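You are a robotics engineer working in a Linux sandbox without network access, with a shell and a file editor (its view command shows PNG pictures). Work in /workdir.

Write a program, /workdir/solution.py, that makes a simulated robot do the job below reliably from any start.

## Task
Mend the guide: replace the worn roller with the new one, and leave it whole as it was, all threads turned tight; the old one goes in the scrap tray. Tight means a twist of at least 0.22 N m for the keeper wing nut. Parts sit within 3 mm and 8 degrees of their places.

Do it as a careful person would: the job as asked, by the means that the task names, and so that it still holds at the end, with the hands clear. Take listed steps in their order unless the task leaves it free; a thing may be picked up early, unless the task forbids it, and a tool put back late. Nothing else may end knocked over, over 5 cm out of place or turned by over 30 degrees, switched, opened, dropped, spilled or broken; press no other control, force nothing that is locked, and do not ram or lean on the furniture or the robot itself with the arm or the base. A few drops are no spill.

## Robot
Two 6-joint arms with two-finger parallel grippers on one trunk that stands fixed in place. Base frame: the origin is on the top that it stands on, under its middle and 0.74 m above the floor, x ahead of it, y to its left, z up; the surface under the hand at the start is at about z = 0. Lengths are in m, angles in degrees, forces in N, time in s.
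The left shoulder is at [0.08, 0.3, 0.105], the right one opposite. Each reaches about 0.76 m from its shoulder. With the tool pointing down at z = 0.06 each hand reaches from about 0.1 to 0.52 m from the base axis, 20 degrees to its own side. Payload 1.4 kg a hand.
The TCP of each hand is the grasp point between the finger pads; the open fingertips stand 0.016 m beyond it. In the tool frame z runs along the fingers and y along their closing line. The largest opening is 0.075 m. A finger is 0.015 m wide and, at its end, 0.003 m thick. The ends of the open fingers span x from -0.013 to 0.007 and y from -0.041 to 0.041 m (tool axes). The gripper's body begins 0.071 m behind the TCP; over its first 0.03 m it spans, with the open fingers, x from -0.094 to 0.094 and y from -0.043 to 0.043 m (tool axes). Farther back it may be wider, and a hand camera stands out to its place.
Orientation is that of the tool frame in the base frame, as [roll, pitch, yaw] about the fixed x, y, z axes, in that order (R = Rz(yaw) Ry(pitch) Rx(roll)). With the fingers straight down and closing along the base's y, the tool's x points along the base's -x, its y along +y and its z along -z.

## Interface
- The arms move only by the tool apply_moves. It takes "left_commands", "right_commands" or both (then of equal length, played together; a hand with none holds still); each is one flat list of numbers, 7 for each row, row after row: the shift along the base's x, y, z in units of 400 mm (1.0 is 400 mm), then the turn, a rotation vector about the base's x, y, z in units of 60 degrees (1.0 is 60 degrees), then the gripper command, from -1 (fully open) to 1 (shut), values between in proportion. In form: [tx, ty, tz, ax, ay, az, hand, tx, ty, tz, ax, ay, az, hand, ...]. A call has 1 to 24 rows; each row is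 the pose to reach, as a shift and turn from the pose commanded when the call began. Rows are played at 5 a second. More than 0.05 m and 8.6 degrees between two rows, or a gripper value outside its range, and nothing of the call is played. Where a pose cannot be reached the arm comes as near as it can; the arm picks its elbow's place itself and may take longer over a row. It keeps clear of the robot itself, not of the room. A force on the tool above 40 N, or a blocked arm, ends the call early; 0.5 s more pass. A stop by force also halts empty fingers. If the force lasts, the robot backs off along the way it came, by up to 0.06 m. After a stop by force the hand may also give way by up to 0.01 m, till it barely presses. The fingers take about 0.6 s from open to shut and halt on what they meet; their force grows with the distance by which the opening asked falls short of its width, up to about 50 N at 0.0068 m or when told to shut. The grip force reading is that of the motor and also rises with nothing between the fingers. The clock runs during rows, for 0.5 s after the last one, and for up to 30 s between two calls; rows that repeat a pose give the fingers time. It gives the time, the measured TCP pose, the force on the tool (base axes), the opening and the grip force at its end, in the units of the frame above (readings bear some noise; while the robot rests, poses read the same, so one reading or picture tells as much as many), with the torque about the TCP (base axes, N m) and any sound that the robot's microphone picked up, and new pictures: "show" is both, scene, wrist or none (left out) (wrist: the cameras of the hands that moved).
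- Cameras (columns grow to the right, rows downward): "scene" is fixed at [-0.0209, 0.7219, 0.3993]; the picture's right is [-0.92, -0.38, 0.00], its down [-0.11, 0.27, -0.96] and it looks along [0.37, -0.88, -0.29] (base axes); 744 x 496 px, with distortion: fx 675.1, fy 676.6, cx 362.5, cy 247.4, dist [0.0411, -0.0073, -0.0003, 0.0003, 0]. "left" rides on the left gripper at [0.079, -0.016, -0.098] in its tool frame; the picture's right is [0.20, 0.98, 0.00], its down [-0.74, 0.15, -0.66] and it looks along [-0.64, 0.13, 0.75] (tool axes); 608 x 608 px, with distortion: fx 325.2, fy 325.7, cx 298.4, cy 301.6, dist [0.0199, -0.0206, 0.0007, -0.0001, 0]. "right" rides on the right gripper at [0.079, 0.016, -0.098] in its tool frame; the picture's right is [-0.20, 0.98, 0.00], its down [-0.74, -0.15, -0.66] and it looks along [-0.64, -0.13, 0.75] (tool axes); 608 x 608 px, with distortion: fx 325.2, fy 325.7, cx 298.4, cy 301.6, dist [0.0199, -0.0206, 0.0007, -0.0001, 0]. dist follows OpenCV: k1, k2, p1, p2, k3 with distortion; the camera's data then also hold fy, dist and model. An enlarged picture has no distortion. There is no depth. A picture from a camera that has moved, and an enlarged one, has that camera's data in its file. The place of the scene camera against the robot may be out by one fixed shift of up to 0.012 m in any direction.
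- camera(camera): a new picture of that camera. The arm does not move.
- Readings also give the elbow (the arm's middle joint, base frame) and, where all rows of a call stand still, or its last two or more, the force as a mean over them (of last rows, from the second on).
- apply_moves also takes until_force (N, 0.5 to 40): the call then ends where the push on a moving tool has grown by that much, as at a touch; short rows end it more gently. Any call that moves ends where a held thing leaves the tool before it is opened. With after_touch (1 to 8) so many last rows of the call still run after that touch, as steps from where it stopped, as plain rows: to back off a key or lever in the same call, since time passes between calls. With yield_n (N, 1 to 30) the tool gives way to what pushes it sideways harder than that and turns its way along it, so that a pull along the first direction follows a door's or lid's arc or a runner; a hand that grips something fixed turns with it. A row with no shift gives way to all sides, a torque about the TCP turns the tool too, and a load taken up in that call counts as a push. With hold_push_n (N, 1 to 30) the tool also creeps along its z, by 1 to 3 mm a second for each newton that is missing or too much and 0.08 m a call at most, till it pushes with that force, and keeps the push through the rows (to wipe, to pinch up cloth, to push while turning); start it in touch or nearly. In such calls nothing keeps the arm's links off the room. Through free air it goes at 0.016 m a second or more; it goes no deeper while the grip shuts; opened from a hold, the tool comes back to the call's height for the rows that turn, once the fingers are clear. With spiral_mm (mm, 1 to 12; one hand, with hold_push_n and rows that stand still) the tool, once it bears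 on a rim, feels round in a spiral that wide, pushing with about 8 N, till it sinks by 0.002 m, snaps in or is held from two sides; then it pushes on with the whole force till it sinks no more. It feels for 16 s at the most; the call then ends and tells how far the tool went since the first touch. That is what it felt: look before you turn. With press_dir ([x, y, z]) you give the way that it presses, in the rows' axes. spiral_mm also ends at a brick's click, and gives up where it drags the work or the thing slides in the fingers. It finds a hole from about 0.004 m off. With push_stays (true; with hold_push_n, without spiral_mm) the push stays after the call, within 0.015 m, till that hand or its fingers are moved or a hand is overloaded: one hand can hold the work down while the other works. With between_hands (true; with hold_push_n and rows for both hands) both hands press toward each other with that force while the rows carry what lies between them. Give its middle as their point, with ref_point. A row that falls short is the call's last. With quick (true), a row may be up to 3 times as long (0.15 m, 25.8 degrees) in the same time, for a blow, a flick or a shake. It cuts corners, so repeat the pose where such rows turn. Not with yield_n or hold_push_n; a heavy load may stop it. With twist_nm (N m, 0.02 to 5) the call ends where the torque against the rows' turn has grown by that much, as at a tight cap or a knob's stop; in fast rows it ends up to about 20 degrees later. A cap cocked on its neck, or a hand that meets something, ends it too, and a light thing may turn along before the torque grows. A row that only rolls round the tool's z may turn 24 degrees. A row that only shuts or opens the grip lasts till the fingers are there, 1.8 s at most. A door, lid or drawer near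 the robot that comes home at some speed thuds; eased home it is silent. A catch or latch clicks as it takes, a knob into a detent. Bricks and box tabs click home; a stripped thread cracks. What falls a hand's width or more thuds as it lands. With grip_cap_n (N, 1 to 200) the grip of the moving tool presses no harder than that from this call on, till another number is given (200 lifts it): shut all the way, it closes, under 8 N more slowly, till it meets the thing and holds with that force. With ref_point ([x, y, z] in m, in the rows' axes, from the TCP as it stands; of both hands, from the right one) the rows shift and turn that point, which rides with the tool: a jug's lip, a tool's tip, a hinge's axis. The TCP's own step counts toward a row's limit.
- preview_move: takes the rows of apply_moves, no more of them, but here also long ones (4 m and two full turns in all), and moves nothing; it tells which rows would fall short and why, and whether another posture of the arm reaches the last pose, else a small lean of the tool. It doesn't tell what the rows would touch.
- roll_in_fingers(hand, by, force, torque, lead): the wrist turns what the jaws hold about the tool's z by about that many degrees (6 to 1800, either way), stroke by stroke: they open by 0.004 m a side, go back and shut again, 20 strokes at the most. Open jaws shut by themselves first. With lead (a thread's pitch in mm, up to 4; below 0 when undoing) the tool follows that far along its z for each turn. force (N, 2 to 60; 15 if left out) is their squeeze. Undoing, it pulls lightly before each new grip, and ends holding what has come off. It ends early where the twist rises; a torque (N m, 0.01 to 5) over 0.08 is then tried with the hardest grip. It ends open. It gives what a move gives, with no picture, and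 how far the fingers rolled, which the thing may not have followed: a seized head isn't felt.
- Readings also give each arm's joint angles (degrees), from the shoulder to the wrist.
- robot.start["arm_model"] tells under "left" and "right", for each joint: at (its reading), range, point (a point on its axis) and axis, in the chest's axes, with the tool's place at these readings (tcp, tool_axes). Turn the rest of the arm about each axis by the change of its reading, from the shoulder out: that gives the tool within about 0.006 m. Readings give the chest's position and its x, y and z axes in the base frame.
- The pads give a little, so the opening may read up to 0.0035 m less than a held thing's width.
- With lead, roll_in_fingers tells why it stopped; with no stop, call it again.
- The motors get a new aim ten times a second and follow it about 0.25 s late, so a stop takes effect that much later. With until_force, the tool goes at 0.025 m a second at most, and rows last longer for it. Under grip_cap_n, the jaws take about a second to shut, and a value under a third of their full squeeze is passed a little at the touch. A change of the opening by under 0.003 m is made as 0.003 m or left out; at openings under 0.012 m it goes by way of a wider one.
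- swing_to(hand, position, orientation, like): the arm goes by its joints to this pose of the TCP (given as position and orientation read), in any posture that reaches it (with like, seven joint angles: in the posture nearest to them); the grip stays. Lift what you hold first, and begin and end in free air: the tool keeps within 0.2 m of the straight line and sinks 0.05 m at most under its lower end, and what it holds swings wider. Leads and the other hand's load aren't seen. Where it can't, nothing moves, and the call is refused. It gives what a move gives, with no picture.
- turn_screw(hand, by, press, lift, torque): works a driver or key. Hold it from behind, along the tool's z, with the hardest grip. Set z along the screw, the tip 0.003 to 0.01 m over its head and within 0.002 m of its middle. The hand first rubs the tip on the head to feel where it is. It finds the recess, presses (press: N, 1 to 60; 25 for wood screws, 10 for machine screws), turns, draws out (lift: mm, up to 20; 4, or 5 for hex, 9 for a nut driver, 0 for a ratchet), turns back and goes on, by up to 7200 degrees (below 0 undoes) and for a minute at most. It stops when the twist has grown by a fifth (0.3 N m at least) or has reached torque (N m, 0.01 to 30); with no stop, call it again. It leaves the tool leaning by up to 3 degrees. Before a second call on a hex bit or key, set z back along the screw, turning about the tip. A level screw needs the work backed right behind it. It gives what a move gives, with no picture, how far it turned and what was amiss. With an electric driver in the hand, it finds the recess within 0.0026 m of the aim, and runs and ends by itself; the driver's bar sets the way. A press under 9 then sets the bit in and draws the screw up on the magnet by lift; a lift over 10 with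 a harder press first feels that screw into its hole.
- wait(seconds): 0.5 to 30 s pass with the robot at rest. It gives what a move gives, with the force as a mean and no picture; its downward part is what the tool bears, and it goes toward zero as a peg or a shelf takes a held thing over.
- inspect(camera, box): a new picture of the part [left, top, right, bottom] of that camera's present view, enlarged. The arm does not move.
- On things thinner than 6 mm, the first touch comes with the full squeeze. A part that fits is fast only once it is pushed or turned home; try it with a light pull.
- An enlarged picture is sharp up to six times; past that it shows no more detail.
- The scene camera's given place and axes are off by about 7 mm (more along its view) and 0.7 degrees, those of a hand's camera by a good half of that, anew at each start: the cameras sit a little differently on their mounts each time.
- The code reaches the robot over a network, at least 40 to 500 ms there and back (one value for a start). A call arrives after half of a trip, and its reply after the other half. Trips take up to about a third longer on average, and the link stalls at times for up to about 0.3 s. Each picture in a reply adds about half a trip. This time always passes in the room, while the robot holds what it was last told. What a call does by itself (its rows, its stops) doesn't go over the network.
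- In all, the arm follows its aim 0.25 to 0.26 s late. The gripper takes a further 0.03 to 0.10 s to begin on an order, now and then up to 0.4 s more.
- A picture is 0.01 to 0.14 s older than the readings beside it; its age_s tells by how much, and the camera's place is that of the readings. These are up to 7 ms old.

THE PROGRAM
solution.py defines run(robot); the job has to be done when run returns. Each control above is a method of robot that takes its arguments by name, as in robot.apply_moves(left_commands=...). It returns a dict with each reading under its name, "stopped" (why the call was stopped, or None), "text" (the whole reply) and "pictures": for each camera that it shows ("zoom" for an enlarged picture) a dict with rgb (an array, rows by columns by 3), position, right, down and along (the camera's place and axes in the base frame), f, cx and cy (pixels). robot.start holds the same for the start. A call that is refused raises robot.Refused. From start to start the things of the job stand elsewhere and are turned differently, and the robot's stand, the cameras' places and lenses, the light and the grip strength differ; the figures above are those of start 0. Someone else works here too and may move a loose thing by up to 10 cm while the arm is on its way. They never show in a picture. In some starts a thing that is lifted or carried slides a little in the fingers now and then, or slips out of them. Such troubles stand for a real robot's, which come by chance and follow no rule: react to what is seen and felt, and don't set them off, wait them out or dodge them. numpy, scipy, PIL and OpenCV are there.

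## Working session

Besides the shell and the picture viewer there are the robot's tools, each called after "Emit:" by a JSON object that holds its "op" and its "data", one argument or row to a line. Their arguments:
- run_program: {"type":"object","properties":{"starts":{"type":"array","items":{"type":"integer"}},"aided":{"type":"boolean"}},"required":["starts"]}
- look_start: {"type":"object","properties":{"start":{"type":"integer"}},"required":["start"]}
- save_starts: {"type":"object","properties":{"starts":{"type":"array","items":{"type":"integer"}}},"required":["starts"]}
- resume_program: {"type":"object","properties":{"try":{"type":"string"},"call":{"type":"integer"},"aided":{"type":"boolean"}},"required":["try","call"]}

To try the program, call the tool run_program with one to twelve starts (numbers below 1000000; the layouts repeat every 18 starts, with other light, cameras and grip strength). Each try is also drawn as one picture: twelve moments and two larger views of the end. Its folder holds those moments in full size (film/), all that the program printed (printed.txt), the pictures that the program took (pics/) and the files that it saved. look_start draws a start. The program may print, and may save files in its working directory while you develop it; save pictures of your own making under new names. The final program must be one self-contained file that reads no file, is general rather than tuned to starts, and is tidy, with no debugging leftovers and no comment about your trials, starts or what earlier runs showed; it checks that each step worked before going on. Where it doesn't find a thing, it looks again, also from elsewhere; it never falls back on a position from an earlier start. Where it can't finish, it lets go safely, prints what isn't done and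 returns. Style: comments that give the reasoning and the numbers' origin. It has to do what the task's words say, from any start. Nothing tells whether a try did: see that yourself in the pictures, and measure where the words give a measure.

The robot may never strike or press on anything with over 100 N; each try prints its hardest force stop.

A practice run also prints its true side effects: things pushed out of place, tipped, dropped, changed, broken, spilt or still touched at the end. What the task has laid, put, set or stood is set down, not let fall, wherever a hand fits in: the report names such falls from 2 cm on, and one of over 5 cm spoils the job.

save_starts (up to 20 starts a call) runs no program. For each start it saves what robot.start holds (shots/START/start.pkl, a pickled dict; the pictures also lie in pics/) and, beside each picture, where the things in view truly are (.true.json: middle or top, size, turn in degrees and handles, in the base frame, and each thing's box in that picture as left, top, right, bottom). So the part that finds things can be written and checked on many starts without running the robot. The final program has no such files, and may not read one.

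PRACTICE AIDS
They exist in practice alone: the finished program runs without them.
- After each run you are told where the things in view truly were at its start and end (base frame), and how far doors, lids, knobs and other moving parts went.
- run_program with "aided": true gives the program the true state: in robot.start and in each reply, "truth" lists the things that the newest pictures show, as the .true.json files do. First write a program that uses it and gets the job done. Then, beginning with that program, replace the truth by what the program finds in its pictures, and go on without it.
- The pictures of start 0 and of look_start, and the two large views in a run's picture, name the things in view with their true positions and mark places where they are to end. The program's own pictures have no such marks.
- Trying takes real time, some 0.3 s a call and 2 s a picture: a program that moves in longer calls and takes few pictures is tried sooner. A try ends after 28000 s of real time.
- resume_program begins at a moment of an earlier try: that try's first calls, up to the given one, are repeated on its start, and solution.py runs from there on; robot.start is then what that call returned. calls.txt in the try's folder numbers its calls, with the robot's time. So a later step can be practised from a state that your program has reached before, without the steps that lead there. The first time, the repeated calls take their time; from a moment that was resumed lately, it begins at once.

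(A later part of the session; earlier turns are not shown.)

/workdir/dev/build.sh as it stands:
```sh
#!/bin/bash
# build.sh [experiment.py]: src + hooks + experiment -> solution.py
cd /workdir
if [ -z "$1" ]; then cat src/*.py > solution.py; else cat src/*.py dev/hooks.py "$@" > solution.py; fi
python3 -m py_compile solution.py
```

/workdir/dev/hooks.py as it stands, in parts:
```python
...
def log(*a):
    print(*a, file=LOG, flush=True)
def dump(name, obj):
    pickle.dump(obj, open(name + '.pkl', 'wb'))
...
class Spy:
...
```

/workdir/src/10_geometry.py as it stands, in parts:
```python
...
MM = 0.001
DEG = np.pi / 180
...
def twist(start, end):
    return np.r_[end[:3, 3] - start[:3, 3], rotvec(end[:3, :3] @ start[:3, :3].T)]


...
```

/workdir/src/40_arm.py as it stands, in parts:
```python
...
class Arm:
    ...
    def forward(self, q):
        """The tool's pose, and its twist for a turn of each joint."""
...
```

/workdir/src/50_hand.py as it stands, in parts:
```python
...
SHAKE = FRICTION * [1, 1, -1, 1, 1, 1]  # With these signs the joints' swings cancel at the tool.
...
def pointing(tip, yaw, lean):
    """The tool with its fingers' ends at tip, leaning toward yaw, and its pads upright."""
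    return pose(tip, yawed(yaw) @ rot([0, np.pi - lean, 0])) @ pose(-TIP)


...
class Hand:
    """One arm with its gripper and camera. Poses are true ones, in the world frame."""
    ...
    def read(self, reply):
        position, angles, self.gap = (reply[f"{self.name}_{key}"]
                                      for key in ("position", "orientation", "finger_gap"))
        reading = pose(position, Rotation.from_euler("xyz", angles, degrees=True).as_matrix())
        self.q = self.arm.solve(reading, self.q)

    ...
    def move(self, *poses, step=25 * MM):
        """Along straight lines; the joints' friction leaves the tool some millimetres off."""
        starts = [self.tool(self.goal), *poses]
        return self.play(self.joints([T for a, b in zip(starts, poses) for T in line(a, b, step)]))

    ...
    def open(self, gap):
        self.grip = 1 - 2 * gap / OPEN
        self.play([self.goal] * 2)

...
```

Emit:
{"op": "run_program", "data": {
  "starts": [0,1],
  "aided": true
}}

```text
start 0: the program crashed; ended at 653 s after 276 calls; force stops 0; side effects: guide nut1 is still touched; picture: runs/010_start0/film.png
truly, at the start (base frame, m): bronze washer middle [0.34, 0.119, 0.026], turned -90.0 degrees; bronze washer middle [0.34, 0.031, 0.026], turned -90.0 degrees; bronze washer middle [0.34, 0.119, 0.078], turned -90.0 degrees; bronze washer middle [0.34, 0.031, 0.078], turned -90.0 degrees; new roller middle [0.253, -0.154, 0.032], turned -54.0 degrees; new roller middle [0.34, 0.031, 0.052], turned -90.0 degrees; keeper plate middle [0.34, 0.075, 0.088], turned -90.0 degrees; spacer collar middle [0.34, 0.119, 0.096], turned -90.0 degrees; spacer collar middle [0.34, 0.031, 0.096], turned -90.0 degrees; keeper wing nut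 middle [0.34, 0.119, 0.111], turned -90.0 degrees; keeper wing nut middle [0.34, 0.031, 0.111], turned -90.0 degrees; worn roller middle [0.34, 0.119, 0.052], turned -90.0 degrees; guide scrap top [0.4, -0.16, 0.014], turned -90.0 degrees; scrap tray middle [0.4, -0.16, 0.024], turned -90.0 degrees; guide bracket middle [0.345, 0.075, 0.062], turned -90.0 degrees; gate guide kitting board middle [0.325, 0.075, 0.008], turned -90.0 degrees
truly, at the end (base frame, m): bronze washer middle [0.34, 0.119, 0.026], turned -90.0 degrees; bronze washer middle [0.34, 0.031, 0.026], turned -90.0 degrees; bronze washer middle [0.34, 0.119, 0.078], turned -90.0 degrees; bronze washer middle [0.34, 0.031, 0.078], turned -90.0 degrees; new roller middle [0.253, -0.154, 0.032], turned -54.0 degrees; new roller middle [0.34, 0.031, 0.052], turned -90.0 degrees; keeper plate middle [0.34, 0.075, 0.088], turned -90.0 degrees; spacer collar middle [0.34, 0.119, 0.096], turned -90.0 degrees; spacer collar middle [0.34, 0.031, 0.096], turned -90.0 degrees; keeper wing nut middle [0.34, 0.119, 0.111], turned -90.0 degrees; keeper wing nut middle [0.343, 0.029, 0.129], turned -2.0 degrees; worn roller middle [0.34, 0.119, 0.052], turned -90.0 degrees; guide scrap top [0.4, -0.16, 0.014], turned -90.0 degrees; guide bracket middle [0.345, 0.075, 0.062], turned -90.0 degrees; gate guide kitting board middle [0.325, 0.075, 0.008], turned -90.0 degrees; scrap tray middle [0.4, -0.16, 0.024], turned -90.0 degrees
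Traceback (most recent call last):
  File "solution.py", line 847, in run
    v=H.view(); dump('state',(H.calibration,H.in_camera,H.mount,H.q,H.goal,H.aim,S,R.n))
                ~~~~^^^^^^^^^^^^^^^^^^^^^^^^^^^^^^^^^^^^^^^^^^^^^^^^^^^^^^^^^^^^^^^^^^^^
  File "solution.py", line 738, in dump
    pickle.dump(obj, open(name + '.pkl', 'wb'))
    ~~~~~~~~~~~^^^^^^^^^^^^^^^^^^^^^^^^^^^^^^^^
_pickle.PicklingError: Can't pickle <class '<run_path>.Calibration'>: import of module '<run_path>' failed

start 1: the program crashed; ended at 348 s after 124 calls; force stops 0; side effects: guide nut1 is still touched; picture: runs/010_start1/film.png
truly, at the start (base frame, m): new roller middle [0.235, -0.2, 0.032], turned 125.0 degrees; new roller middle [0.39, -0.019, 0.052], turned -90.0 degrees; keeper plate middle [0.39, 0.025, 0.088], turned -90.0 degrees; spacer collar middle [0.39, 0.069, 0.096], turned -90.0 degrees; spacer collar middle [0.39, -0.019, 0.096], turned -90.0 degrees; keeper wing nut middle [0.39, 0.069, 0.111], turned -90.0 degrees; keeper wing nut middle [0.39, -0.019, 0.111], turned -90.0 degrees; worn roller middle [0.39, 0.069, 0.052], turned -90.0 degrees; guide scrap top [0.373, -0.201, 0.014], turned 6.0 degrees; scrap tray middle [0.373, -0.201, 0.024], turned 6.0 degrees; guide bracket middle [0.395, 0.025, 0.062], turned -90.0 degrees; gate guide kitting board middle [0.375, 0.025, 0.008], turned -90.0 degrees; green work t-shirt middle [0.343, 0.592, 0.044], its own corners (two of the hem, then the upper outer ends) [[0.437, 0.6, 0.003], [0.333, 0.574, 0.002], [0.424, 0.721, 0.012], [0.412, 0.533, 0.001]], the middle of its top edge [0.233, 0.624, 0.005], 12% lying open; guide leaflet middle [0.648, 0.039, 0.133], turned -89.0 degrees
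truly, at the end (base frame, m): bronze washer middle [0.39, 0.069, 0.078], turned -90.0 degrees; bronze washer middle [0.389, -0.019, 0.078], turned -91.0 degrees; new roller middle [0.235, -0.2, 0.032], turned 125.0 degrees; new roller middle [0.39, -0.019, 0.052], turned -91.0 degrees; keeper plate middle [0.389, 0.025, 0.088], turned -90.0 degrees; spacer collar middle [0.389, 0.069, 0.096], turned -90.0 degrees; spacer collar middle [0.389, -0.019, 0.096], turned -69.0 degrees; keeper wing nut middle [0.389, 0.069, 0.111], turned -90.0 degrees; keeper wing nut middle [0.389, -0.019, 0.113], turned -173.0 degrees; worn roller middle [0.39, 0.069, 0.052], turned -91.0 degrees; guide scrap top [0.373, -0.201, 0.014], turned 6.0 degrees; guide bracket middle [0.394, 0.025, 0.062], turned -90.0 degrees; gate guide kitting board middle [0.375, 0.025, 0.008], turned -90.0 degrees; scrap tray middle [0.373, -0.201, 0.024], turned 6.0 degrees; guide leaflet middle [0.648, 0.039, 0.133], turned -89.0 degrees
Traceback (most recent call last):
  File "solution.py", line 847, in run
    v=H.view(); dump('state',(H.calibration,H.in_camera,H.mount,H.q,H.goal,H.aim,S,R.n))
                ~~~~^^^^^^^^^^^^^^^^^^^^^^^^^^^^^^^^^^^^^^^^^^^^^^^^^^^^^^^^^^^^^^^^^^^^
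  File "solution.py", line 738, in dump
    pickle.dump(obj, open(name + '.pkl', 'wb'))
    ~~~~~~~~~~~^^^^^^^^^^^^^^^^^^^^^^^^^^^^^^^^
_pickle.PicklingError: Can't pickle <class '<run_path>.Calibration'>: import of module '<run_path>' failed
```

```bash
cd /workdir; cat runs/010_start0/log.txt; head -3 runs/010_start*/times.txt;  tail -n 2 runs/010_start*/times.txt
```

```text
fingers True [-9.0 -1.5 0.3 | -0.2 -0.5 -0.0]
guide [np.float64(0.64), np.float64(0.58), np.float64(0.39), np.float64(0.57)] (348.8 74.0 2.3 yaw 3.7 tilt 1.0)
0.6430834698853379
miss [0.1 0.2 0.1 | 0.2 0.1 -0.0]
 locate 0.67 [8.3 2.7 -0.5 | -0.1 0.0 0.1]
miss [-0.1 0.1 0.0 | 0.0 0.1 -0.0]
 locate 0.73 [1.4 2.7 -1.1 | 1.0 0.0 -0.0]
start nut (-0.3 -43.9 100.4 yaw 90.1 tilt 0.1) ['0.76', '0.76', '0.76'] truth [0.1, 0.122] -90.0 0 [0.34, 0.031, 0.111]
 miss [0.1 0.0 0.6 | -0.1 -0.1 0.0]
 shut #27 t 63 F [0.4, -0.1, -0.1] M [0.03, 0.06, 0.02] gap 17.5 gf 50 [-1.5 0.1 0.5 | -0.2 0.3 -0.1]
 turn 89 #28 t 66 F [-1.0, 3.0, 0.0] M [-0.15, 0.16, -0.02] gap 17.5 gf 51 [-2.0 -1.3 0.7 | 0.5 0.7 -1.7]
broken nut (-0.7 -43.9 100.8 yaw 178.4 tilt 0.1) ['0.74', '0.75', '0.74'] truth [0.1, 0.122] -2.0 0 [0.34, 0.031, 0.111]
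 down [-2.0 1.7 -0.5 | 0.4 0.3 -0.1]
 spin #38 t 88 F [-3.1, 3.7, 2.0] M [0.05, -0.03, 0.05] gap 0.0 gf 34 [-5.7 16.0 3.2 | 2.8 0.7 0.5]
(2, 12, 0.017, 1, 0.009) nut (-0.3 -43.5 100.9 yaw 11.8 tilt 0.3) ['0.76', '0.76', '0.76'] truth [0.1, 0.122] 12.0 0 [0.34, 0.031, 0.111]
 down [-2.9 2.9 -1.6 | 0.3 0.4 -0.1]
 spin #51 t 117 F [1.5, -2.1, 1.5] M [-0.02, 0.02, -0.03] gap 0.0 gf 38 [-3.6 -5.9 1.0 | -1.3 0.4 -0.1]
(3, 8, 0.018, 1, 0.009) nut (-0.2 -43.6 101.0 yaw 88.4 tilt 0.3) ['0.78', '0.77', '0.78'] truth [0.101, 0.123] 88.0 0 [0.34, 0.031, 0.112]
 down [-1.6 2.1 1.0 | 0.2 0.4 -0.1]
 spin #64 t 145 F [1.7, 1.5, -1.1] M [-0.03, -0.07, -0.03] gap 0.0 gf 38 [9.3 5.8 0.7 | 0.9 -1.5 0.1]
(2, 12, 0.017, 0, 0.011) nut (-0.3 -43.4 101.2 yaw 158.5 tilt 0.3) ['0.71', '0.34', '0.71'] truth [0.101, 0.123] 159.0 0 [0.34, 0.031, 0.112]
 miss [-0.4 0.1 0.5 | -0.1 0.0 -0.1]
 shut #80 t 183 F [0.1, -1.3, 0.5] M [0.03, 0.03, -0.01] gap 17.8 gf 19 [-0.5 -0.6 0.7 | -0.2 -0.1 -0.1]
 turn 21 #81 t 187 F [-1.8, 2.4, 0.0] M [0.1, 0.0, -0.09] gap 17.8 gf 18 [-1.0 -0.9 0.3 | -0.1 0.3 -0.7]
 pull #82 t 189 F [-0.3, -0.1, -0.3] M [0.02, 0.03, 0.01] gap 17.8 gf 19 [-0.3 -0.1 1.1 | -0.3 -0.4 -0.1] z 101.32
 miss [-0.2 0.0 -0.6 | 0.0 0.0 -0.0]
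 shut #88 t 202 F [0.5, -0.6, 0.8] M [0.06, 0.04, 0.02] gap 39.6 gf 18 [-1.4 -0.1 -0.7 | 0.0 0.2 -0.1]
 turn 90 #89 t 206 F [-1.5, 2.2, -0.9] M [-0.13, 0.03, -0.07] gap 39.6 gf 18 [-2.2 -1.0 -0.7 | 0.6 0.7 -1.5]
 pull #90 t 208 F [0.7, -0.8, 0.2] M [0.08, 0.02, 0.0] gap 39.6 gf 18 [-1.0 -0.0 0.3 | 0.4 0.3 -0.0] z 101.63
 miss [0.1 -0.0 -0.0 | 0.0 0.0 0.1]
 shut #95 t 220 F [-0.1, -1.1, -0.5] M [0.02, 0.11, 0.02] gap 17.8 gf 18 [-1.5 -0.1 -0.2 | 0.0 0.4 0.0]
 turn 90 #96 t 223 F [-2.4, 1.9, -0.9] M [-0.04, 0.0, -0.03] gap 17.8 gf 18 [-1.7 -0.9 -0.2 | 0.6 0.6 -1.8]
 pull #97 t 225 F [-1.2, 0.0, -1.5] M [-0.03, -0.01, 0.04] gap 17.8 gf 18 [-0.2 0.5 0.6 | 0.3 0.2 -0.1] z 101.94
 miss [0.7 0.3 0.1 | 0.0 0.0 -0.0]
 shut #102 t 236 F [0.3, 0.1, 0.4] M [0.0, 0.03, -0.01] gap 39.6 gf 17 [-1.1 0.5 -0.1 | 0.1 0.5 -0.1]
 turn 90 #103 t 240 F [-1.7, 3.1, -0.5] M [-0.26, -0.01, -0.1] gap 39.6 gf 16 [-2.1 -0.9 -0.1 | 0.7 0.4 -1.5]
 pull #104 t 242 F [1.6, 0.6, -0.9] M [0.01, 0.03, 0.0] gap 39.6 gf 16 [-1.4 -0.4 0.6 | 0.4 -0.1 0.1] z 102.26
stroke nut (-0.5 -44.1 102.2 yaw 86.8 tilt 0.1) ['0.74', '0.74', '0.74'] truth [0.102, 0.124] 87.0 0 [0.34, 0.031, 0.113]
 miss [0.7 0.3 0.9 | -0.1 -0.1 0.1]
 shut #113 t 261 F [-1.0, 0.9, 0.2] M [-0.02, 0.07, -0.07] gap 17.8 gf 18 [-1.2 0.6 0.8 | -0.1 0.3 0.1]
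 turn 92 #114 t 265 F [-1.2, 1.4, 1.5] M [0.0, 0.04, -0.04] gap 17.8 gf 18 [-2.1 -0.8 1.0 | 0.5 0.3 -2.1]
 pull #115 t 267 F [-0.9, 1.1, -3.5] M [-0.01, 0.02, 0.01] gap 17.8 gf 18 [-0.6 0.2 1.7 | 0.3 -0.1 -0.2] z 102.55
 miss [0.1 0.1 -0.6 | -0.1 0.1 0.0]
 shut #120 t 278 F [-0.2, -0.5, 0.1] M [0.01, 0.05, 0.01] gap 39.6 gf 18 [-1.4 0.3 -0.7 | -0.1 0.4 -0.0]
 turn 90 #121 t 281 F [-0.9, 3.5, 0.5] M [-0.18, 0.05, -0.06] gap 39.6 gf 18 [-1.6 -0.8 -0.5 | 0.7 0.8 -1.7]
 pull #122 t 283 F [-0.1, -0.2, -0.6] M [0.07, 0.01, 0.01] gap 39.6 gf 18 [-0.8 0.2 0.2 | 0.3 0.1 -0.3] z 102.86
 miss [0.3 -0.6 0.0 | 0.2 -0.0 -0.2]
 shut #127 t 295 F [1.2, -0.6, 0.1] M [0.05, 0.05, 0.03] gap 17.8 gf 18 [-1.5 -0.2 0.1 | 0.1 0.3 -0.1]
 turn 90 #128 t 299 F [-1.5, 2.4, -0.3] M [0.03, 0.04, -0.06] gap 17.8 gf 18 [-1.1 -0.7 -0.1 | 0.5 -0.1 -1.8]
 pull #129 t 301 F [0.2, 0.3, -1.5] M [-0.02, 0.04, 0.01] gap 17.8 gf 18 [-0.4 0.2 0.7 | 0.3 -0.1 0.0] z 103.18
 miss [-0.2 -0.0 -1.0 | 0.2 -0.0 0.0]
 shut #136 t 317 F [-0.4, 1.7, 0.9] M [-0.02, 0.01, -0.02] gap 39.3 gf 17 [-1.3 -0.2 -1.0 | 0.1 0.3 -0.1]
 turn 90 #137 t 321 F [-1.2, 2.0, -0.4] M [-0.03, 0.06, -0.07] gap 39.3 gf 17 [-1.3 -0.7 -0.7 | 0.7 0.3 -1.7]
 pull #138 t 323 F [-0.1, -1.6, -0.2] M [0.12, 0.02, 0.02] gap 39.3 gf 17 [0.4 0.8 0.1 | 0.8 0.1 -0.0] z 103.49
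stroke nut (-0.5 -44.0 103.4 yaw 86.5 tilt 0.1) ['0.75', '0.74', '0.74'] truth [0.103, 0.125] 87.0 0 [0.34, 0.031, 0.114]
 miss [-0.8 0.3 1.0 | -0.1 0.0 0.1]
 shut #147 t 342 F [-0.7, 0.2, 0.0] M [0.0, -0.01, -0.03] gap 17.8 gf 18 [-1.7 0.2 1.2 | -0.1 0.1 0.0]
 turn 93 #148 t 346 F [-2.3, 2.7, 0.8] M [-0.04, 0.01, -0.05] gap 17.8 gf 19 [-1.5 -0.9 1.4 | 0.8 0.5 -2.0]
 pull #149 t 348 F [0.3, 0.6, -0.4] M [0.02, 0.03, 0.01] gap 17.8 gf 19 [-0.2 0.2 1.9 | 0.6 0.2 -0.2] z 103.76
 miss [-0.1 0.4 -0.1 | -0.1 -0.0 -0.0]
 shut #155 t 362 F [-1.0, 0.7, -0.7] M [0.03, -0.02, 0.03] gap 39.6 gf 16 [-1.5 0.0 -0.0 | -0.1 0.1 -0.1]
 turn 90 #156 t 365 F [-1.4, 4.5, 0.5] M [-0.16, 0.07, -0.06] gap 39.6 gf 16 [-1.8 -1.0 0.3 | 0.8 0.7 -1.7]
 pull #157 t 367 F [-0.5, 0.1, -0.7] M [0.08, 0.03, 0.05] gap 39.6 gf 16 [-0.2 0.7 0.9 | 0.6 0.1 -0.1] z 104.08
 miss [-0.1 -1.1 0.9 | -0.1 -0.0 -0.0]
 shut #164 t 385 F [0.0, 0.1, -0.1] M [0.04, 0.01, 0.02] gap 17.8 gf 19 [-1.3 -1.3 1.0 | -0.2 0.1 -0.1]
 turn 90 #165 t 388 F [-1.0, 2.5, 0.6] M [-0.09, 0.05, -0.04] gap 17.8 gf 18 [0.1 -0.8 0.6 | 0.7 0.0 -1.7]
 pull #166 t 390 F [1.3, -1.0, -0.4] M [0.03, 0.01, -0.01] gap 17.8 gf 19 [0.5 -0.3 1.2 | 0.4 -0.2 -0.0] z 104.39
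 miss [0.1 0.1 2.1 | -0.2 -0.2 0.0]
 shut #173 t 407 F [-0.5, -0.9, 1.0] M [0.0, -0.03, 0.02] gap 39.3 gf 16 [-1.2 -0.0 2.1 | -0.3 0.1 -0.0]
 turn 90 #174 t 411 F [-2.2, 1.7, 0.4] M [0.0, 0.06, -0.06] gap 39.3 gf 16 [-1.7 -0.6 1.7 | 0.4 0.2 -1.9]
 pull #175 t 413 F [0.1, 0.0, -2.1] M [0.12, 0.02, 0.03] gap 39.3 gf 20 [-0.4 0.2 2.6 | 0.0 -0.3 -0.3] z 104.70
stroke nut (-0.3 -44.0 104.7 yaw 86.6 tilt 0.2) ['0.76', '0.77', '0.76'] truth [0.104, 0.126] 87.0 0 [0.34, 0.031, 0.115]
 miss [0.8 0.2 0.2 | -0.1 -0.1 0.1]
 shut #184 t 433 F [-0.6, 1.7, 0.1] M [0.02, -0.08, -0.02] gap 17.8 gf 18 [-1.0 0.4 0.2 | -0.2 0.5 0.1]
 turn 92 #185 t 436 F [-2.2, 2.9, -0.5] M [-0.07, 0.09, -0.04] gap 17.8 gf 18 [-2.3 -1.4 0.3 | 0.6 0.3 -1.8]
 pull #186 t 438 F [0.6, 1.4, 0.1] M [0.05, 0.06, -0.02] gap 17.8 gf 18 [-1.0 -0.6 1.1 | 0.6 0.3 -0.1] z 105.02
 miss [-0.4 0.5 -2.5 | 0.2 0.1 -0.1]
 shut #193 t 455 F [1.0, -0.2, -0.4] M [0.01, -0.02, 0.02] gap 39.6 gf 17 [-2.0 0.8 -2.6 | 0.3 0.5 -0.3]
 turn 90 #194 t 458 F [-2.1, 1.9, -0.3] M [-0.08, 0.04, -0.08] gap 39.6 gf 17 [-3.5 -1.4 -2.3 | 1.0 1.1 -1.7]
 pull #195 t 460 F [-0.1, -0.6, -0.3] M [0.01, 0.04, 0.01] gap 39.6 gf 16 [-2.3 -0.3 -1.3 | 0.9 0.6 -0.1] z 105.34
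 miss [0.2 -0.5 2.0 | -0.2 -0.3 0.0]
 shut #202 t 478 F [0.9, -0.2, -0.7] M [-0.03, 0.02, -0.02] gap 17.8 gf 19 [-1.6 -0.3 1.9 | -0.2 0.3 0.0]
 turn 90 #203 t 481 F [-2.4, 1.4, 0.4] M [-0.09, 0.0, -0.01] gap 17.8 gf 19 [-1.9 -1.3 1.8 | 0.3 0.2 -1.7]
 pull #204 t 483 F [-0.6, -1.0, 0.6] M [0.09, 0.02, 0.03] gap 17.8 gf 19 [-0.6 -0.0 2.2 | -0.1 -0.2 -0.1] z 105.65
 miss [0.3 -0.3 -0.5 | -0.2 -0.1 0.1]
 shut #210 t 497 F [-1.0, 0.3, -0.6] M [0.01, 0.04, 0.02] gap 39.3 gf 17 [-1.6 -0.4 -0.7 | -0.1 0.4 -0.0]
 turn 90 #211 t 500 F [-1.4, 1.2, 0.3] M [0.03, 0.09, -0.06] gap 39.3 gf 17 [-2.2 -1.1 -0.4 | 0.5 0.8 -1.9]
 pull #212 t 502 F [-0.2, 0.6, -0.6] M [0.12, 0.02, -0.02] gap 39.3 gf 17 [-0.9 -0.0 0.1 | 0.4 0.4 -0.2] z 105.96
stroke nut (-0.4 -44.0 106.0 yaw 86.2 tilt 0.1) ['0.74', '0.74', '0.75'] truth [0.106, 0.128] 86.0 0 [0.34, 0.031, 0.117]
 miss [0.6 -0.9 0.2 | -0.0 0.0 -0.0]
 shut #221 t 522 F [-0.4, 0.6, 0.1] M [0.01, 0.02, 0.02] gap 17.8 gf 18 [-1.4 -0.7 0.1 | -0.0 0.5 -0.1]
 turn 93 #222 t 525 F [-2.2, 2.2, 0.2] M [-0.05, 0.04, -0.08] gap 17.8 gf 18 [-1.0 -1.1 0.1 | 0.5 0.3 -1.9]
 pull #223 t 527 F [-0.7, 0.3, -0.6] M [0.0, -0.01, 0.03] gap 17.8 gf 18 [-0.2 -0.2 0.8 | 0.0 -0.3 -0.2] z 106.28
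 miss [-0.2 0.5 -0.2 | 0.1 0.1 -0.1]
 shut #230 t 543 F [-0.3, 0.5, -0.1] M [0.02, -0.02, -0.02] gap 39.6 gf 18 [-1.4 -0.1 -0.2 | 0.1 0.3 -0.2]
 turn 90 #231 t 547 F [-2.4, 2.5, 0.1] M [-0.13, 0.02, -0.07] gap 39.6 gf 18 [-2.2 -1.1 -0.1 | 0.6 0.8 -1.7]
 pull #232 t 549 F [-0.5, 0.2, -1.6] M [0.13, 0.05, 0.02] gap 39.6 gf 19 [-0.9 0.0 0.6 | 0.5 0.1 -0.1] z 106.60
 miss [-0.7 -0.3 -2.0 | 0.1 0.2 -0.1]
 shut #239 t 567 F [0.1, 1.1, 0.2] M [-0.02, -0.03, -0.02] gap 17.8 gf 19 [-1.7 -1.0 -1.9 | 0.1 0.4 -0.1]
 turn 90 #240 t 570 F [-1.0, 2.6, 0.6] M [-0.03, 0.11, -0.06] gap 17.8 gf 19 [-1.3 -1.3 -1.6 | 0.8 0.4 -1.7]
 pull #241 t 572 F [1.0, 0.7, -0.9] M [0.0, 0.02, -0.03] gap 17.8 gf 18 [-0.9 -1.0 -1.0 | 0.6 0.1 -0.2] z 106.91
 miss [-0.5 0.2 -0.1 | 0.1 0.2 -0.2]
 shut #246 t 583 F [0.0, 0.3, -0.3] M [0.0, 0.0, 0.02] gap 39.6 gf 18 [-1.3 0.7 -0.2 | 0.1 0.5 -0.2]
 turn 90 #247 t 586 F [-1.3, 2.6, -0.4] M [-0.13, 0.06, -0.1] gap 39.6 gf 18 [-2.5 -1.2 -0.0 | 0.8 0.7 -1.6]
 pull #248 t 588 F [-0.8, 0.8, -1.5] M [0.05, 0.03, 0.04] gap 39.6 gf 18 [-1.4 -0.1 0.5 | 0.8 0.4 -0.2] z 107.22
stroke nut (-0.3 -44.0 107.1 yaw 87.5 tilt 0.1) ['0.75', '0.75', '0.75'] truth [0.107, 0.129] 88.0 0 [0.34, 0.031, 0.118]
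 miss [1.1 -1.3 0.9 | -0.2 -0.2 -0.1]
 shut #257 t 608 F [0.1, 0.4, -0.1] M [0.0, 0.03, 0.0] gap 17.8 gf 19 [-2.0 -1.3 0.7 | -0.1 0.5 -0.3]
 turn 92 #258 t 611 F [-1.1, 1.7, -0.3] M [0.0, 0.06, -0.02] gap 17.8 gf 18 [-1.2 -1.0 0.7 | 0.6 0.0 -1.6]
 pull #259 t 613 F [-0.2, 0.4, -1.2] M [0.06, 0.03, 0.02] gap 17.8 gf 18 [-0.5 -0.4 1.4 | 0.4 -0.3 0.0] z 107.43
 miss [0.1 0.5 -0.6 | 0.0 0.1 0.2]
 shut #264 t 624 F [-0.8, 0.3, 0.1] M [-0.02, 0.02, -0.01] gap 39.6 gf 20 [-1.4 0.6 -0.4 | 0.1 0.5 0.2]
 turn 90 #265 t 628 F [-1.3, 3.1, 0.9] M [-0.04, 0.03, -0.06] gap 39.6 gf 19 [-2.1 -0.7 -0.3 | 0.6 0.3 -1.8]
 pull #266 t 630 F [0.4, -0.2, -1.3] M [0.04, 0.08, -0.01] gap 39.6 gf 20 [-1.7 -0.5 0.3 | 0.6 0.3 -0.3] z 107.74
 miss [-0.8 0.1 -3.9 | 0.1 0.1 0.0]
 shut #273 t 647 F [0.4, -0.1, -0.7] M [0.0, -0.03, 0.02] gap 17.8 gf 18 [-1.6 -0.3 -3.7 | 0.1 0.3 -0.1]
 turn 90 #274 t 650 F [-0.9, 1.6, -2.0] M [-0.04, -0.03, 0.0] gap 17.8 gf 18 [1.3 -1.2 3.7 | 0.7 -0.1 -1.5]
 pull #275 t 652 F [-0.5, 0.1, 0.5] M [-0.01, 0.03, -0.03] gap 17.8 gf 18 [2.2 -1.3 6.8 | -0.2 -1.2 0.2] z 108.05
==> runs/010_start0/times.txt <==
1 apply_moves 3830.0 2.15 2.5
2 apply_moves 3832.2 2.15 5.2
3 apply_moves 3834.3 2.59 8.0

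==> runs/010_start1/times.txt <==
1 apply_moves 3830.7 2.39 2.6
2 apply_moves 3833.1 2.45 5.8
3 apply_moves 3835.6 2.85 9.0
==> runs/010_start0/times.txt <==
275 apply_moves 5270.5 2.29 652.5
276 camera 5272.8 1.10 None

==> runs/010_start1/times.txt <==
123 apply_moves 4424.4 13.70 347.4
124 camera 4438.1 2.67 None
```

```bash
cd /workdir; cat runs/010_start1/log.txt | cut -c1-260; python3 - <<'E'
import numpy as np
for s in(0,1):
    L=[l.split() for l in open(f'/workdir/runs/010_start{s}/times.txt')]
    pr=0;rows=[]
    for l in L:
        if l[1]=='apply_moves': rows.append((int(l[0]),float(l[3]),float(l[4])-pr)); pr=float(l[4])
    print(s,'moves',sum(r[1] for r in rows),'pics',[(k,sum(float(l[3]) for l in L if l[1]==k),sum(l[1]==k for l in L)) for k in('camera','inspect')],'total',float(L[-1][2])-float(L[0][2]))
    print(' '.join('%d:%.1f/%.1f'%r for r in rows[:90]))
E
```

```text
fingers True [0.9 0.5 -0.8 | 0.2 -0.1 -0.1]
guide [np.float64(0.64), np.float64(0.69), np.float64(0.47), np.float64(0.45)] (391.2 12.7 8.6 yaw -1.0 tilt 1.6)
0.6954084027468862
miss [1.1 -0.2 1.9 | -0.1 -0.4 0.0]
 locate 0.73 [-1.9 -0.5 1.4 | 0.5 0.7 0.0]
miss [-0.0 -0.8 6.9 | -0.5 -0.5 0.0]
 locate 0.78 [-1.0 -0.5 -0.3 | 0.8 0.3 -0.2]
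start nut (-0.2 -43.8 100.3 yaw 90.1 tilt 0.3) ['0.80', '0.80', '0.80'] truth [0.1, 0.122] -90.0 0 [0.39, -0.019, 0.111]
 miss [0.2 0.7 -2.7 | 0.4 0.2 0.1]
 shut #29 t 81 F [0.2, 1.1, -0.1] M [-0.01, -0.05, 0.0] gap 17.9 gf 52 [-0.6 1.7 -1.1 | 0.4 0.2 0.2]
 turn 91 #30 t 85 F [-3.5, 4.1, -3.7] M [-0.33, -0.11, -0.11] gap 16.3 gf 53 [-5.7 -1.4 -1.2 | 0.3 1.1 -2.1]
broken nut (-0.5 -43.9 100.7 yaw 158.5 tilt 0.0) ['0.84', '0.36', '0.84'] truth [0.1, 0.122] -22.0 0 [0.39, -0.019, 0.111]
 down [-4.8 2.4 -0.3 | 0.4 0.6 -0.3]
 spin #40 t 112 F [-2.5, 1.9, -1.3] M [0.0, -0.03, 0.01] gap 0.0 gf 40 [3.8 2.1 7.2 | -0.3 -1.0 -0.1]
(2, 12, 0.017, 1, 0.009) nut (0.0 -43.6 100.6 yaw -178.4 tilt 0.3) ['0.37', '0.79', '0.80'] truth [0.1, 0.122] 2.0 0 [0.39, -0.019, 0.111]
 down [0.1 0.2 -6.8 | 0.3 0.6 -0.0]
 spin #54 t 150 F [-2.5, 1.9, -2.4] M [0.04, -0.04, 0.0] gap 0.0 gf 42 [4.9 0.0 1.6 | -0.2 -0.7 -0.2]
(3, 8, 0.018, 1, 0.009) nut (-0.1 -43.6 100.6 yaw -153.6 tilt 0.5) ['0.81', '0.81', '0.82'] truth [0.1, 0.122] 27.0 0 [0.39, -0.019, 0.111]
 down [-1.6 0.1 1.6 | -0.1 0.3 -0.2]
 spin #68 t 187 F [-2.4, 2.9, -2.1] M [-0.06, -0.02, 0.0] gap 0.0 gf 40 [-2.2 -0.6 10.7 | -1.0 -1.7 0.3]
(2, 12, 0.017, 0, 0.011) nut (-0.1 -43.6 100.9 yaw -90.2 tilt 0.4) ['0.77', '0.76', '0.77'] truth [0.101, 0.123] 90.0 0 [0.39, -0.019, 0.112]
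 miss [1.4 0.9 1.2 | -0.1 -0.2 0.0]
 shut #83 t 230 F [-0.9, 0.0, 0.1] M [0.02, 0.0, 0.02] gap 17.9 gf 16 [-0.2 0.5 1.3 | -0.1 0.1 -0.1]
 turn 91 #84 t 234 F [-2.7, 3.3, 0.2] M [0.01, -0.01, -0.07] gap 17.9 gf 16 [-2.4 -1.4 0.9 | 0.6 0.3 -1.9]
 pull #85 t 237 F [1.4, -1.9, -0.1] M [-0.01, 0.03, 0.02] gap 17.9 gf 15 [-1.8 -0.9 1.8 | 0.2 -0.4 -0.2] z 101.18
 miss [0.9 -0.7 -1.1 | -0.1 0.0 -0.1]
 shut #92 t 257 F [0.3, -1.5, 0.6] M [0.02, 0.13, 0.01] gap 39.5 gf 16 [0.2 -0.9 -1.3 | -0.2 0.2 -0.1]
 turn 90 #93 t 261 F [-1.8, 3.1, 0.1] M [0.02, 0.06, -0.04] gap 39.5 gf 16 [-0.7 -1.2 -1.4 | 0.2 0.2 -1.7]
 pull #94 t 263 F [1.2, 0.1, 0.0] M [0.08, 0.04, -0.02] gap 39.5 gf 16 [0.5 -0.2 -0.1 | 0.1 -0.1 0.2] z 101.49
 miss [-0.3 0.8 1.0 | -0.1 -0.1 0.1]
 shut #101 t 284 F [-1.6, 0.4, -0.4] M [-0.02, 0.04, -0.03] gap 17.9 gf 16 [0.0 0.7 2.7 | -0.2 -0.1 0.2]
 turn 90 #102 t 288 F [-2.3, 2.8, 0.4] M [-0.01, 0.05, -0.1] gap 17.9 gf 16 [-2.2 -1.4 2.2 | 0.9 0.4 -2.1]
 pull #103 t 291 F [-1.0, 3.0, -4.8] M [-0.03, 0.02, 0.02] gap 17.9 gf 16 [-0.5 0.4 3.0 | 0.3 -0.2 -0.4] z 101.80
 miss [1.5 -0.3 2.8 | -0.2 -0.3 -0.1]
 shut #110 t 310 F [-0.7, 0.5, 0.5] M [0.03, 0.1, -0.02] gap 39.5 gf 16 [-0.0 -0.1 2.7 | -0.2 0.1 -0.2]
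 turn 90 #111 t 314 F [-2.0, 1.2, -0.2] M [0.11, 0.04, -0.05] gap 39.5 gf 16 [-1.8 -1.0 2.2 | 0.2 0.1 -1.8]
 pull #112 t 316 F [1.3, 0.6, -1.3] M [-0.02, 0.04, 0.02] gap 39.5 gf 16 [-1.2 -0.9 3.0 | 0.2 -0.3 -0.1] z 102.11
stroke nut (-0.5 -44.0 102.2 yaw -92.0 tilt 0.3) ['0.79', '0.46', '0.79'] truth [0.102, 0.124] 88.0 0 [0.39, -0.019, 0.113]
 miss [-1.3 -0.0 -6.3 | 0.4 0.5 -0.2]
 shut #121 t 340 F [-1.1, 0.1, -0.2] M [0.02, 0.05, 0.02] gap 18.2 gf 16 [-0.5 -0.1 -2.6 | 0.3 0.3 -0.1]
   ! call 122 stopped in row 3 (left hand): the held thing left the tool; the commanded pose is now the measured one ['stopped in row 3 (left hand): the held thing left the tool; the commanded pose is now the measured one']
 turn 93 #122 t 343 F [0.8, 0.7, 1.6] M [-0.04, -0.03, 0.04] gap 5.3 gf 1 [14.6 6.4 18.4 | 2.6 -4.5 -79.9]
 pull #123 t 347 F [-0.5, 1.2, 0.8] M [0.05, -0.06, -0.03] gap 0.0 gf 17 [5.3 -3.0 16.1 | -2.9 -3.0 -0.3] z 102.51
0 moves 1391.37 pics [('camera', 17.45, 15), ('inspect', 14.4, 10)] total 1442.8000000000002
1:2.1/2.5 2:2.1/2.7 3:2.6/2.8 4:2.0/2.8 7:5.3/6.7 8:2.7/2.8 10:3.0/3.5 11:3.0/2.8 12:2.6/2.8 13:3.0/2.8 15:1.4/1.8 18:3.5/5.0 19:2.5/2.8 20:2.9/2.8 21:2.5/2.8 22:2.2/2.0 23:2.5/3.3 24:2.7/2.8 25:2.4/2.8 26:2.8/2.8 27:6.5/1.6 28:21.8/3.4 29:3.8/1.4 32:2.7/3.8 33:1.8/1.6 34:2.4/2.8 35:2.3/2.8 36:2.7/2.8 37:1.5/1.8 38:21.9/5.4 39:5.3/1.8 40:1.0/1.4 41:2.0/2.8 42:2.5/2.8 45:1.4/2.3 46:1.5/1.6 47:2.2/2.8 48:2.3/2.8 49:2.5/2.8 50:1.4/1.8 51:18.7/5.4 52:4.6/1.8 53:1.0/1.4 54:2.2/2.9 55:2.1/2.8 58:1.2/2.4 59:1.1/1.5 60:2.0/2.8 61:2.4/2.8 62:2.1/2.8 63:1.4/1.8 64:18.3/5.4 65:5.8/1.9 66:1.1/1.4 67:2.8/2.8 68:2.5/2.8 69:2.3/2.8 72:2.2/3.3 73:2.4/2.8 74:2.4/2.8 75:2.8/2.8 76:2.0/2.4 77:2.7/3.4 78:2.2/2.8 79:3.0/2.8 80:6.8/3.4 81:18.5/3.4 82:11.5/2.0 83:6.3/1.2 84:2.5/1.2 85:2.8/3.4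 86:2.6/2.8 87:2.9/2.8 88:6.6/2.2 89:19.0/3.4 90:12.1/2.0 91:7.3/1.2 92:2.4/1.2 93:3.0/3.4 94:2.4/2.8 95:9.2/3.4 96:21.6/3.4 97:13.2/2.0 98:7.3/1.2 99:3.3/1.3 100:3.2/3.4 101:2.5/2.8 102:9.8/2.4 103:21.0/3.4 104:15.4/2.2
1 moves 568.91 pics [('camera', 16.57, 11), ('inspect', 10.35, 6)] total 607.4000000000005
1:2.4/2.6 2:2.5/3.2 3:2.9/3.2 4:2.4/3.1 7:5.7/8.5 8:3.1/3.2 9:3.0/3.2 10:3.5/3.2 12:3.7/4.7 13:3.5/3.1 14:2.8/3.2 15:3.2/3.2 17:2.2/3.0 20:4.0/6.6 21:3.2/3.1 22:2.9/3.2 23:3.3/3.3 24:2.3/2.5 25:3.6/3.8 26:3.0/3.1 27:3.3/3.2 28:2.9/3.2 29:9.5/2.0 30:25.1/3.8 31:6.7/1.7 34:3.0/5.7 35:2.0/2.0 36:2.7/3.2 37:3.1/3.2 38:2.6/3.2 39:2.2/2.2 40:13.8/5.8 41:2.1/2.2 42:1.3/1.8 43:2.6/3.3 44:3.2/3.3 45:2.6/3.2 48:1.9/4.1 49:1.5/2.0 50:2.6/3.1 51:3.1/3.2 52:2.8/3.2 53:3.4/2.4 54:18.3/5.8 55:1.7/2.2 56:2.0/2.2 57:2.3/3.1 58:2.4/3.2 59:3.0/3.2 62:1.6/3.9 63:1.5/2.1 64:3.0/3.1 65:2.9/3.2 66:2.9/3.2 67:4.4/2.2 68:17.1/5.8 69:1.9/2.2 70:2.1/1.8 71:2.4/3.1 72:2.5/3.3 73:2.6/3.1 76:3.1/5.3 77:2.6/3.2 78:2.5/2.8 79:3.7/3.7 80:3.0/3.3 81:2.9/3.2 82:2.8/3.2 83:9.8/4.4 84:17.3/3.8 85:16.1/3.2 86:7.0/1.7 87:4.4/1.8 88:2.9/3.8 89:2.6/3.2 90:2.8/3.1 91:2.6/3.3 92:8.8/3.2 93:21.6/3.8 94:12.2/2.4 95:8.1/1.7 96:4.5/1.7 97:3.3/3.8 98:3.5/3.1 99:3.2/3.3 100:2.9/3.2 101:8.8/4.4 102:19.1/3.8 103:14.5/2.6 104:8.7/1.5
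```

```bash
cd /workdir
cat > dev/x3.py <<'E'

def run(robot):
    R=Spy(robot); H=Hand(R,'left'); rng=np.random.default_rng(1); sg=np.sign(SHAKE); out={}
    def raw(qs,**kw):
        rows=[H.arm.forward(q)[0] for q in qs]
        nums=[[*twist(H.aim,T)/np.repeat([.4,60*DEG],3),-1] for T in rows]
        H.read(R.apply_moves(left_commands=np.ravel(nums).tolist(),**kw)); H.aim=rows[-1]; H.goal=qs[-1]
    for name,p,lean in(('near',[.33,.33,.17],20),('far',[.51,.28,.18],38)):
        T=pointing(np.array(p),0,lean*DEG); H.move(T); q0=H.goal; res=[]
        log(name,q0/DEG)
        for k in range(5):
            s=(-1)**k; a=H.goal; b=q0+s*4*DEG*sg
            raw([a+(b-a)*t for t in(.2,.4,.6,.8,1,1)]); res.append((b-H.q)*sg/DEG)
        res=np.array(res)[1:]; b=(res[1::2].mean(0)-res[0::2].mean(0))/2; sag=-res.mean(0)*sg
        log(' b',np.round(b,2).tolist(),'sag',np.round(sag,2).tolist(),'rep',np.round(abs(res[:2]-res[2:]).max(0),2).tolist()); b=np.maximum(b,.2)
        out[name,'b']=(q0,b,sag,H.arm.forward(q0)[1])
        alt=lambda n:(-1.)**np.arange(n)
        pats={'A3':(np.linspace(3,1,10)*alt(10),True),'A3slow':(np.linspace(3,1,10)*alt(10),False),'B4':(np.linspace(4.5,1,12)*alt(12),True),'D':(np.linspace(2.2,.7,12)*(-1.)**(np.arange(12)//2),True),'c2':(2*alt(10),True),'c3':(3*alt(8),True)}
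        for pn,(pat,quick) in pats.items():
            E=[]
            for k in range(4):
                off=q0+3*DEG*sg*(-1)**(k//2); a=H.goal
                qs=[(a+off)/2,off,off,off,q0]+[q0+(-1)**k*x*b*DEG*sg for x in pat]+[q0]
                try: raw(qs,**({'quick':True} if quick else {}))
                except robot.Refused as e: log('refused',pn); break
                E.append(H.q-q0)
            if len(E)<4: continue
            E=np.array(E); out[name,pn]=E; J=H.arm.forward(q0)[1]
            log('  %-7s'%pn,'mean',np.round(E.mean(0)/DEG,2).tolist(),'hist',np.round((E[:2].mean(0)-E[2:].mean(0))/2/DEG*sg,2).tolist(),'phase',np.round((E[0::2].mean(0)-E[1::2].mean(0))/2/DEG*sg,2).tolist(),'cart sd',((E@J[:3].T).std(0)/MM))
    dump('data',out)
E
dev/build.sh dev/x3.py
```

```text
(no output)
```

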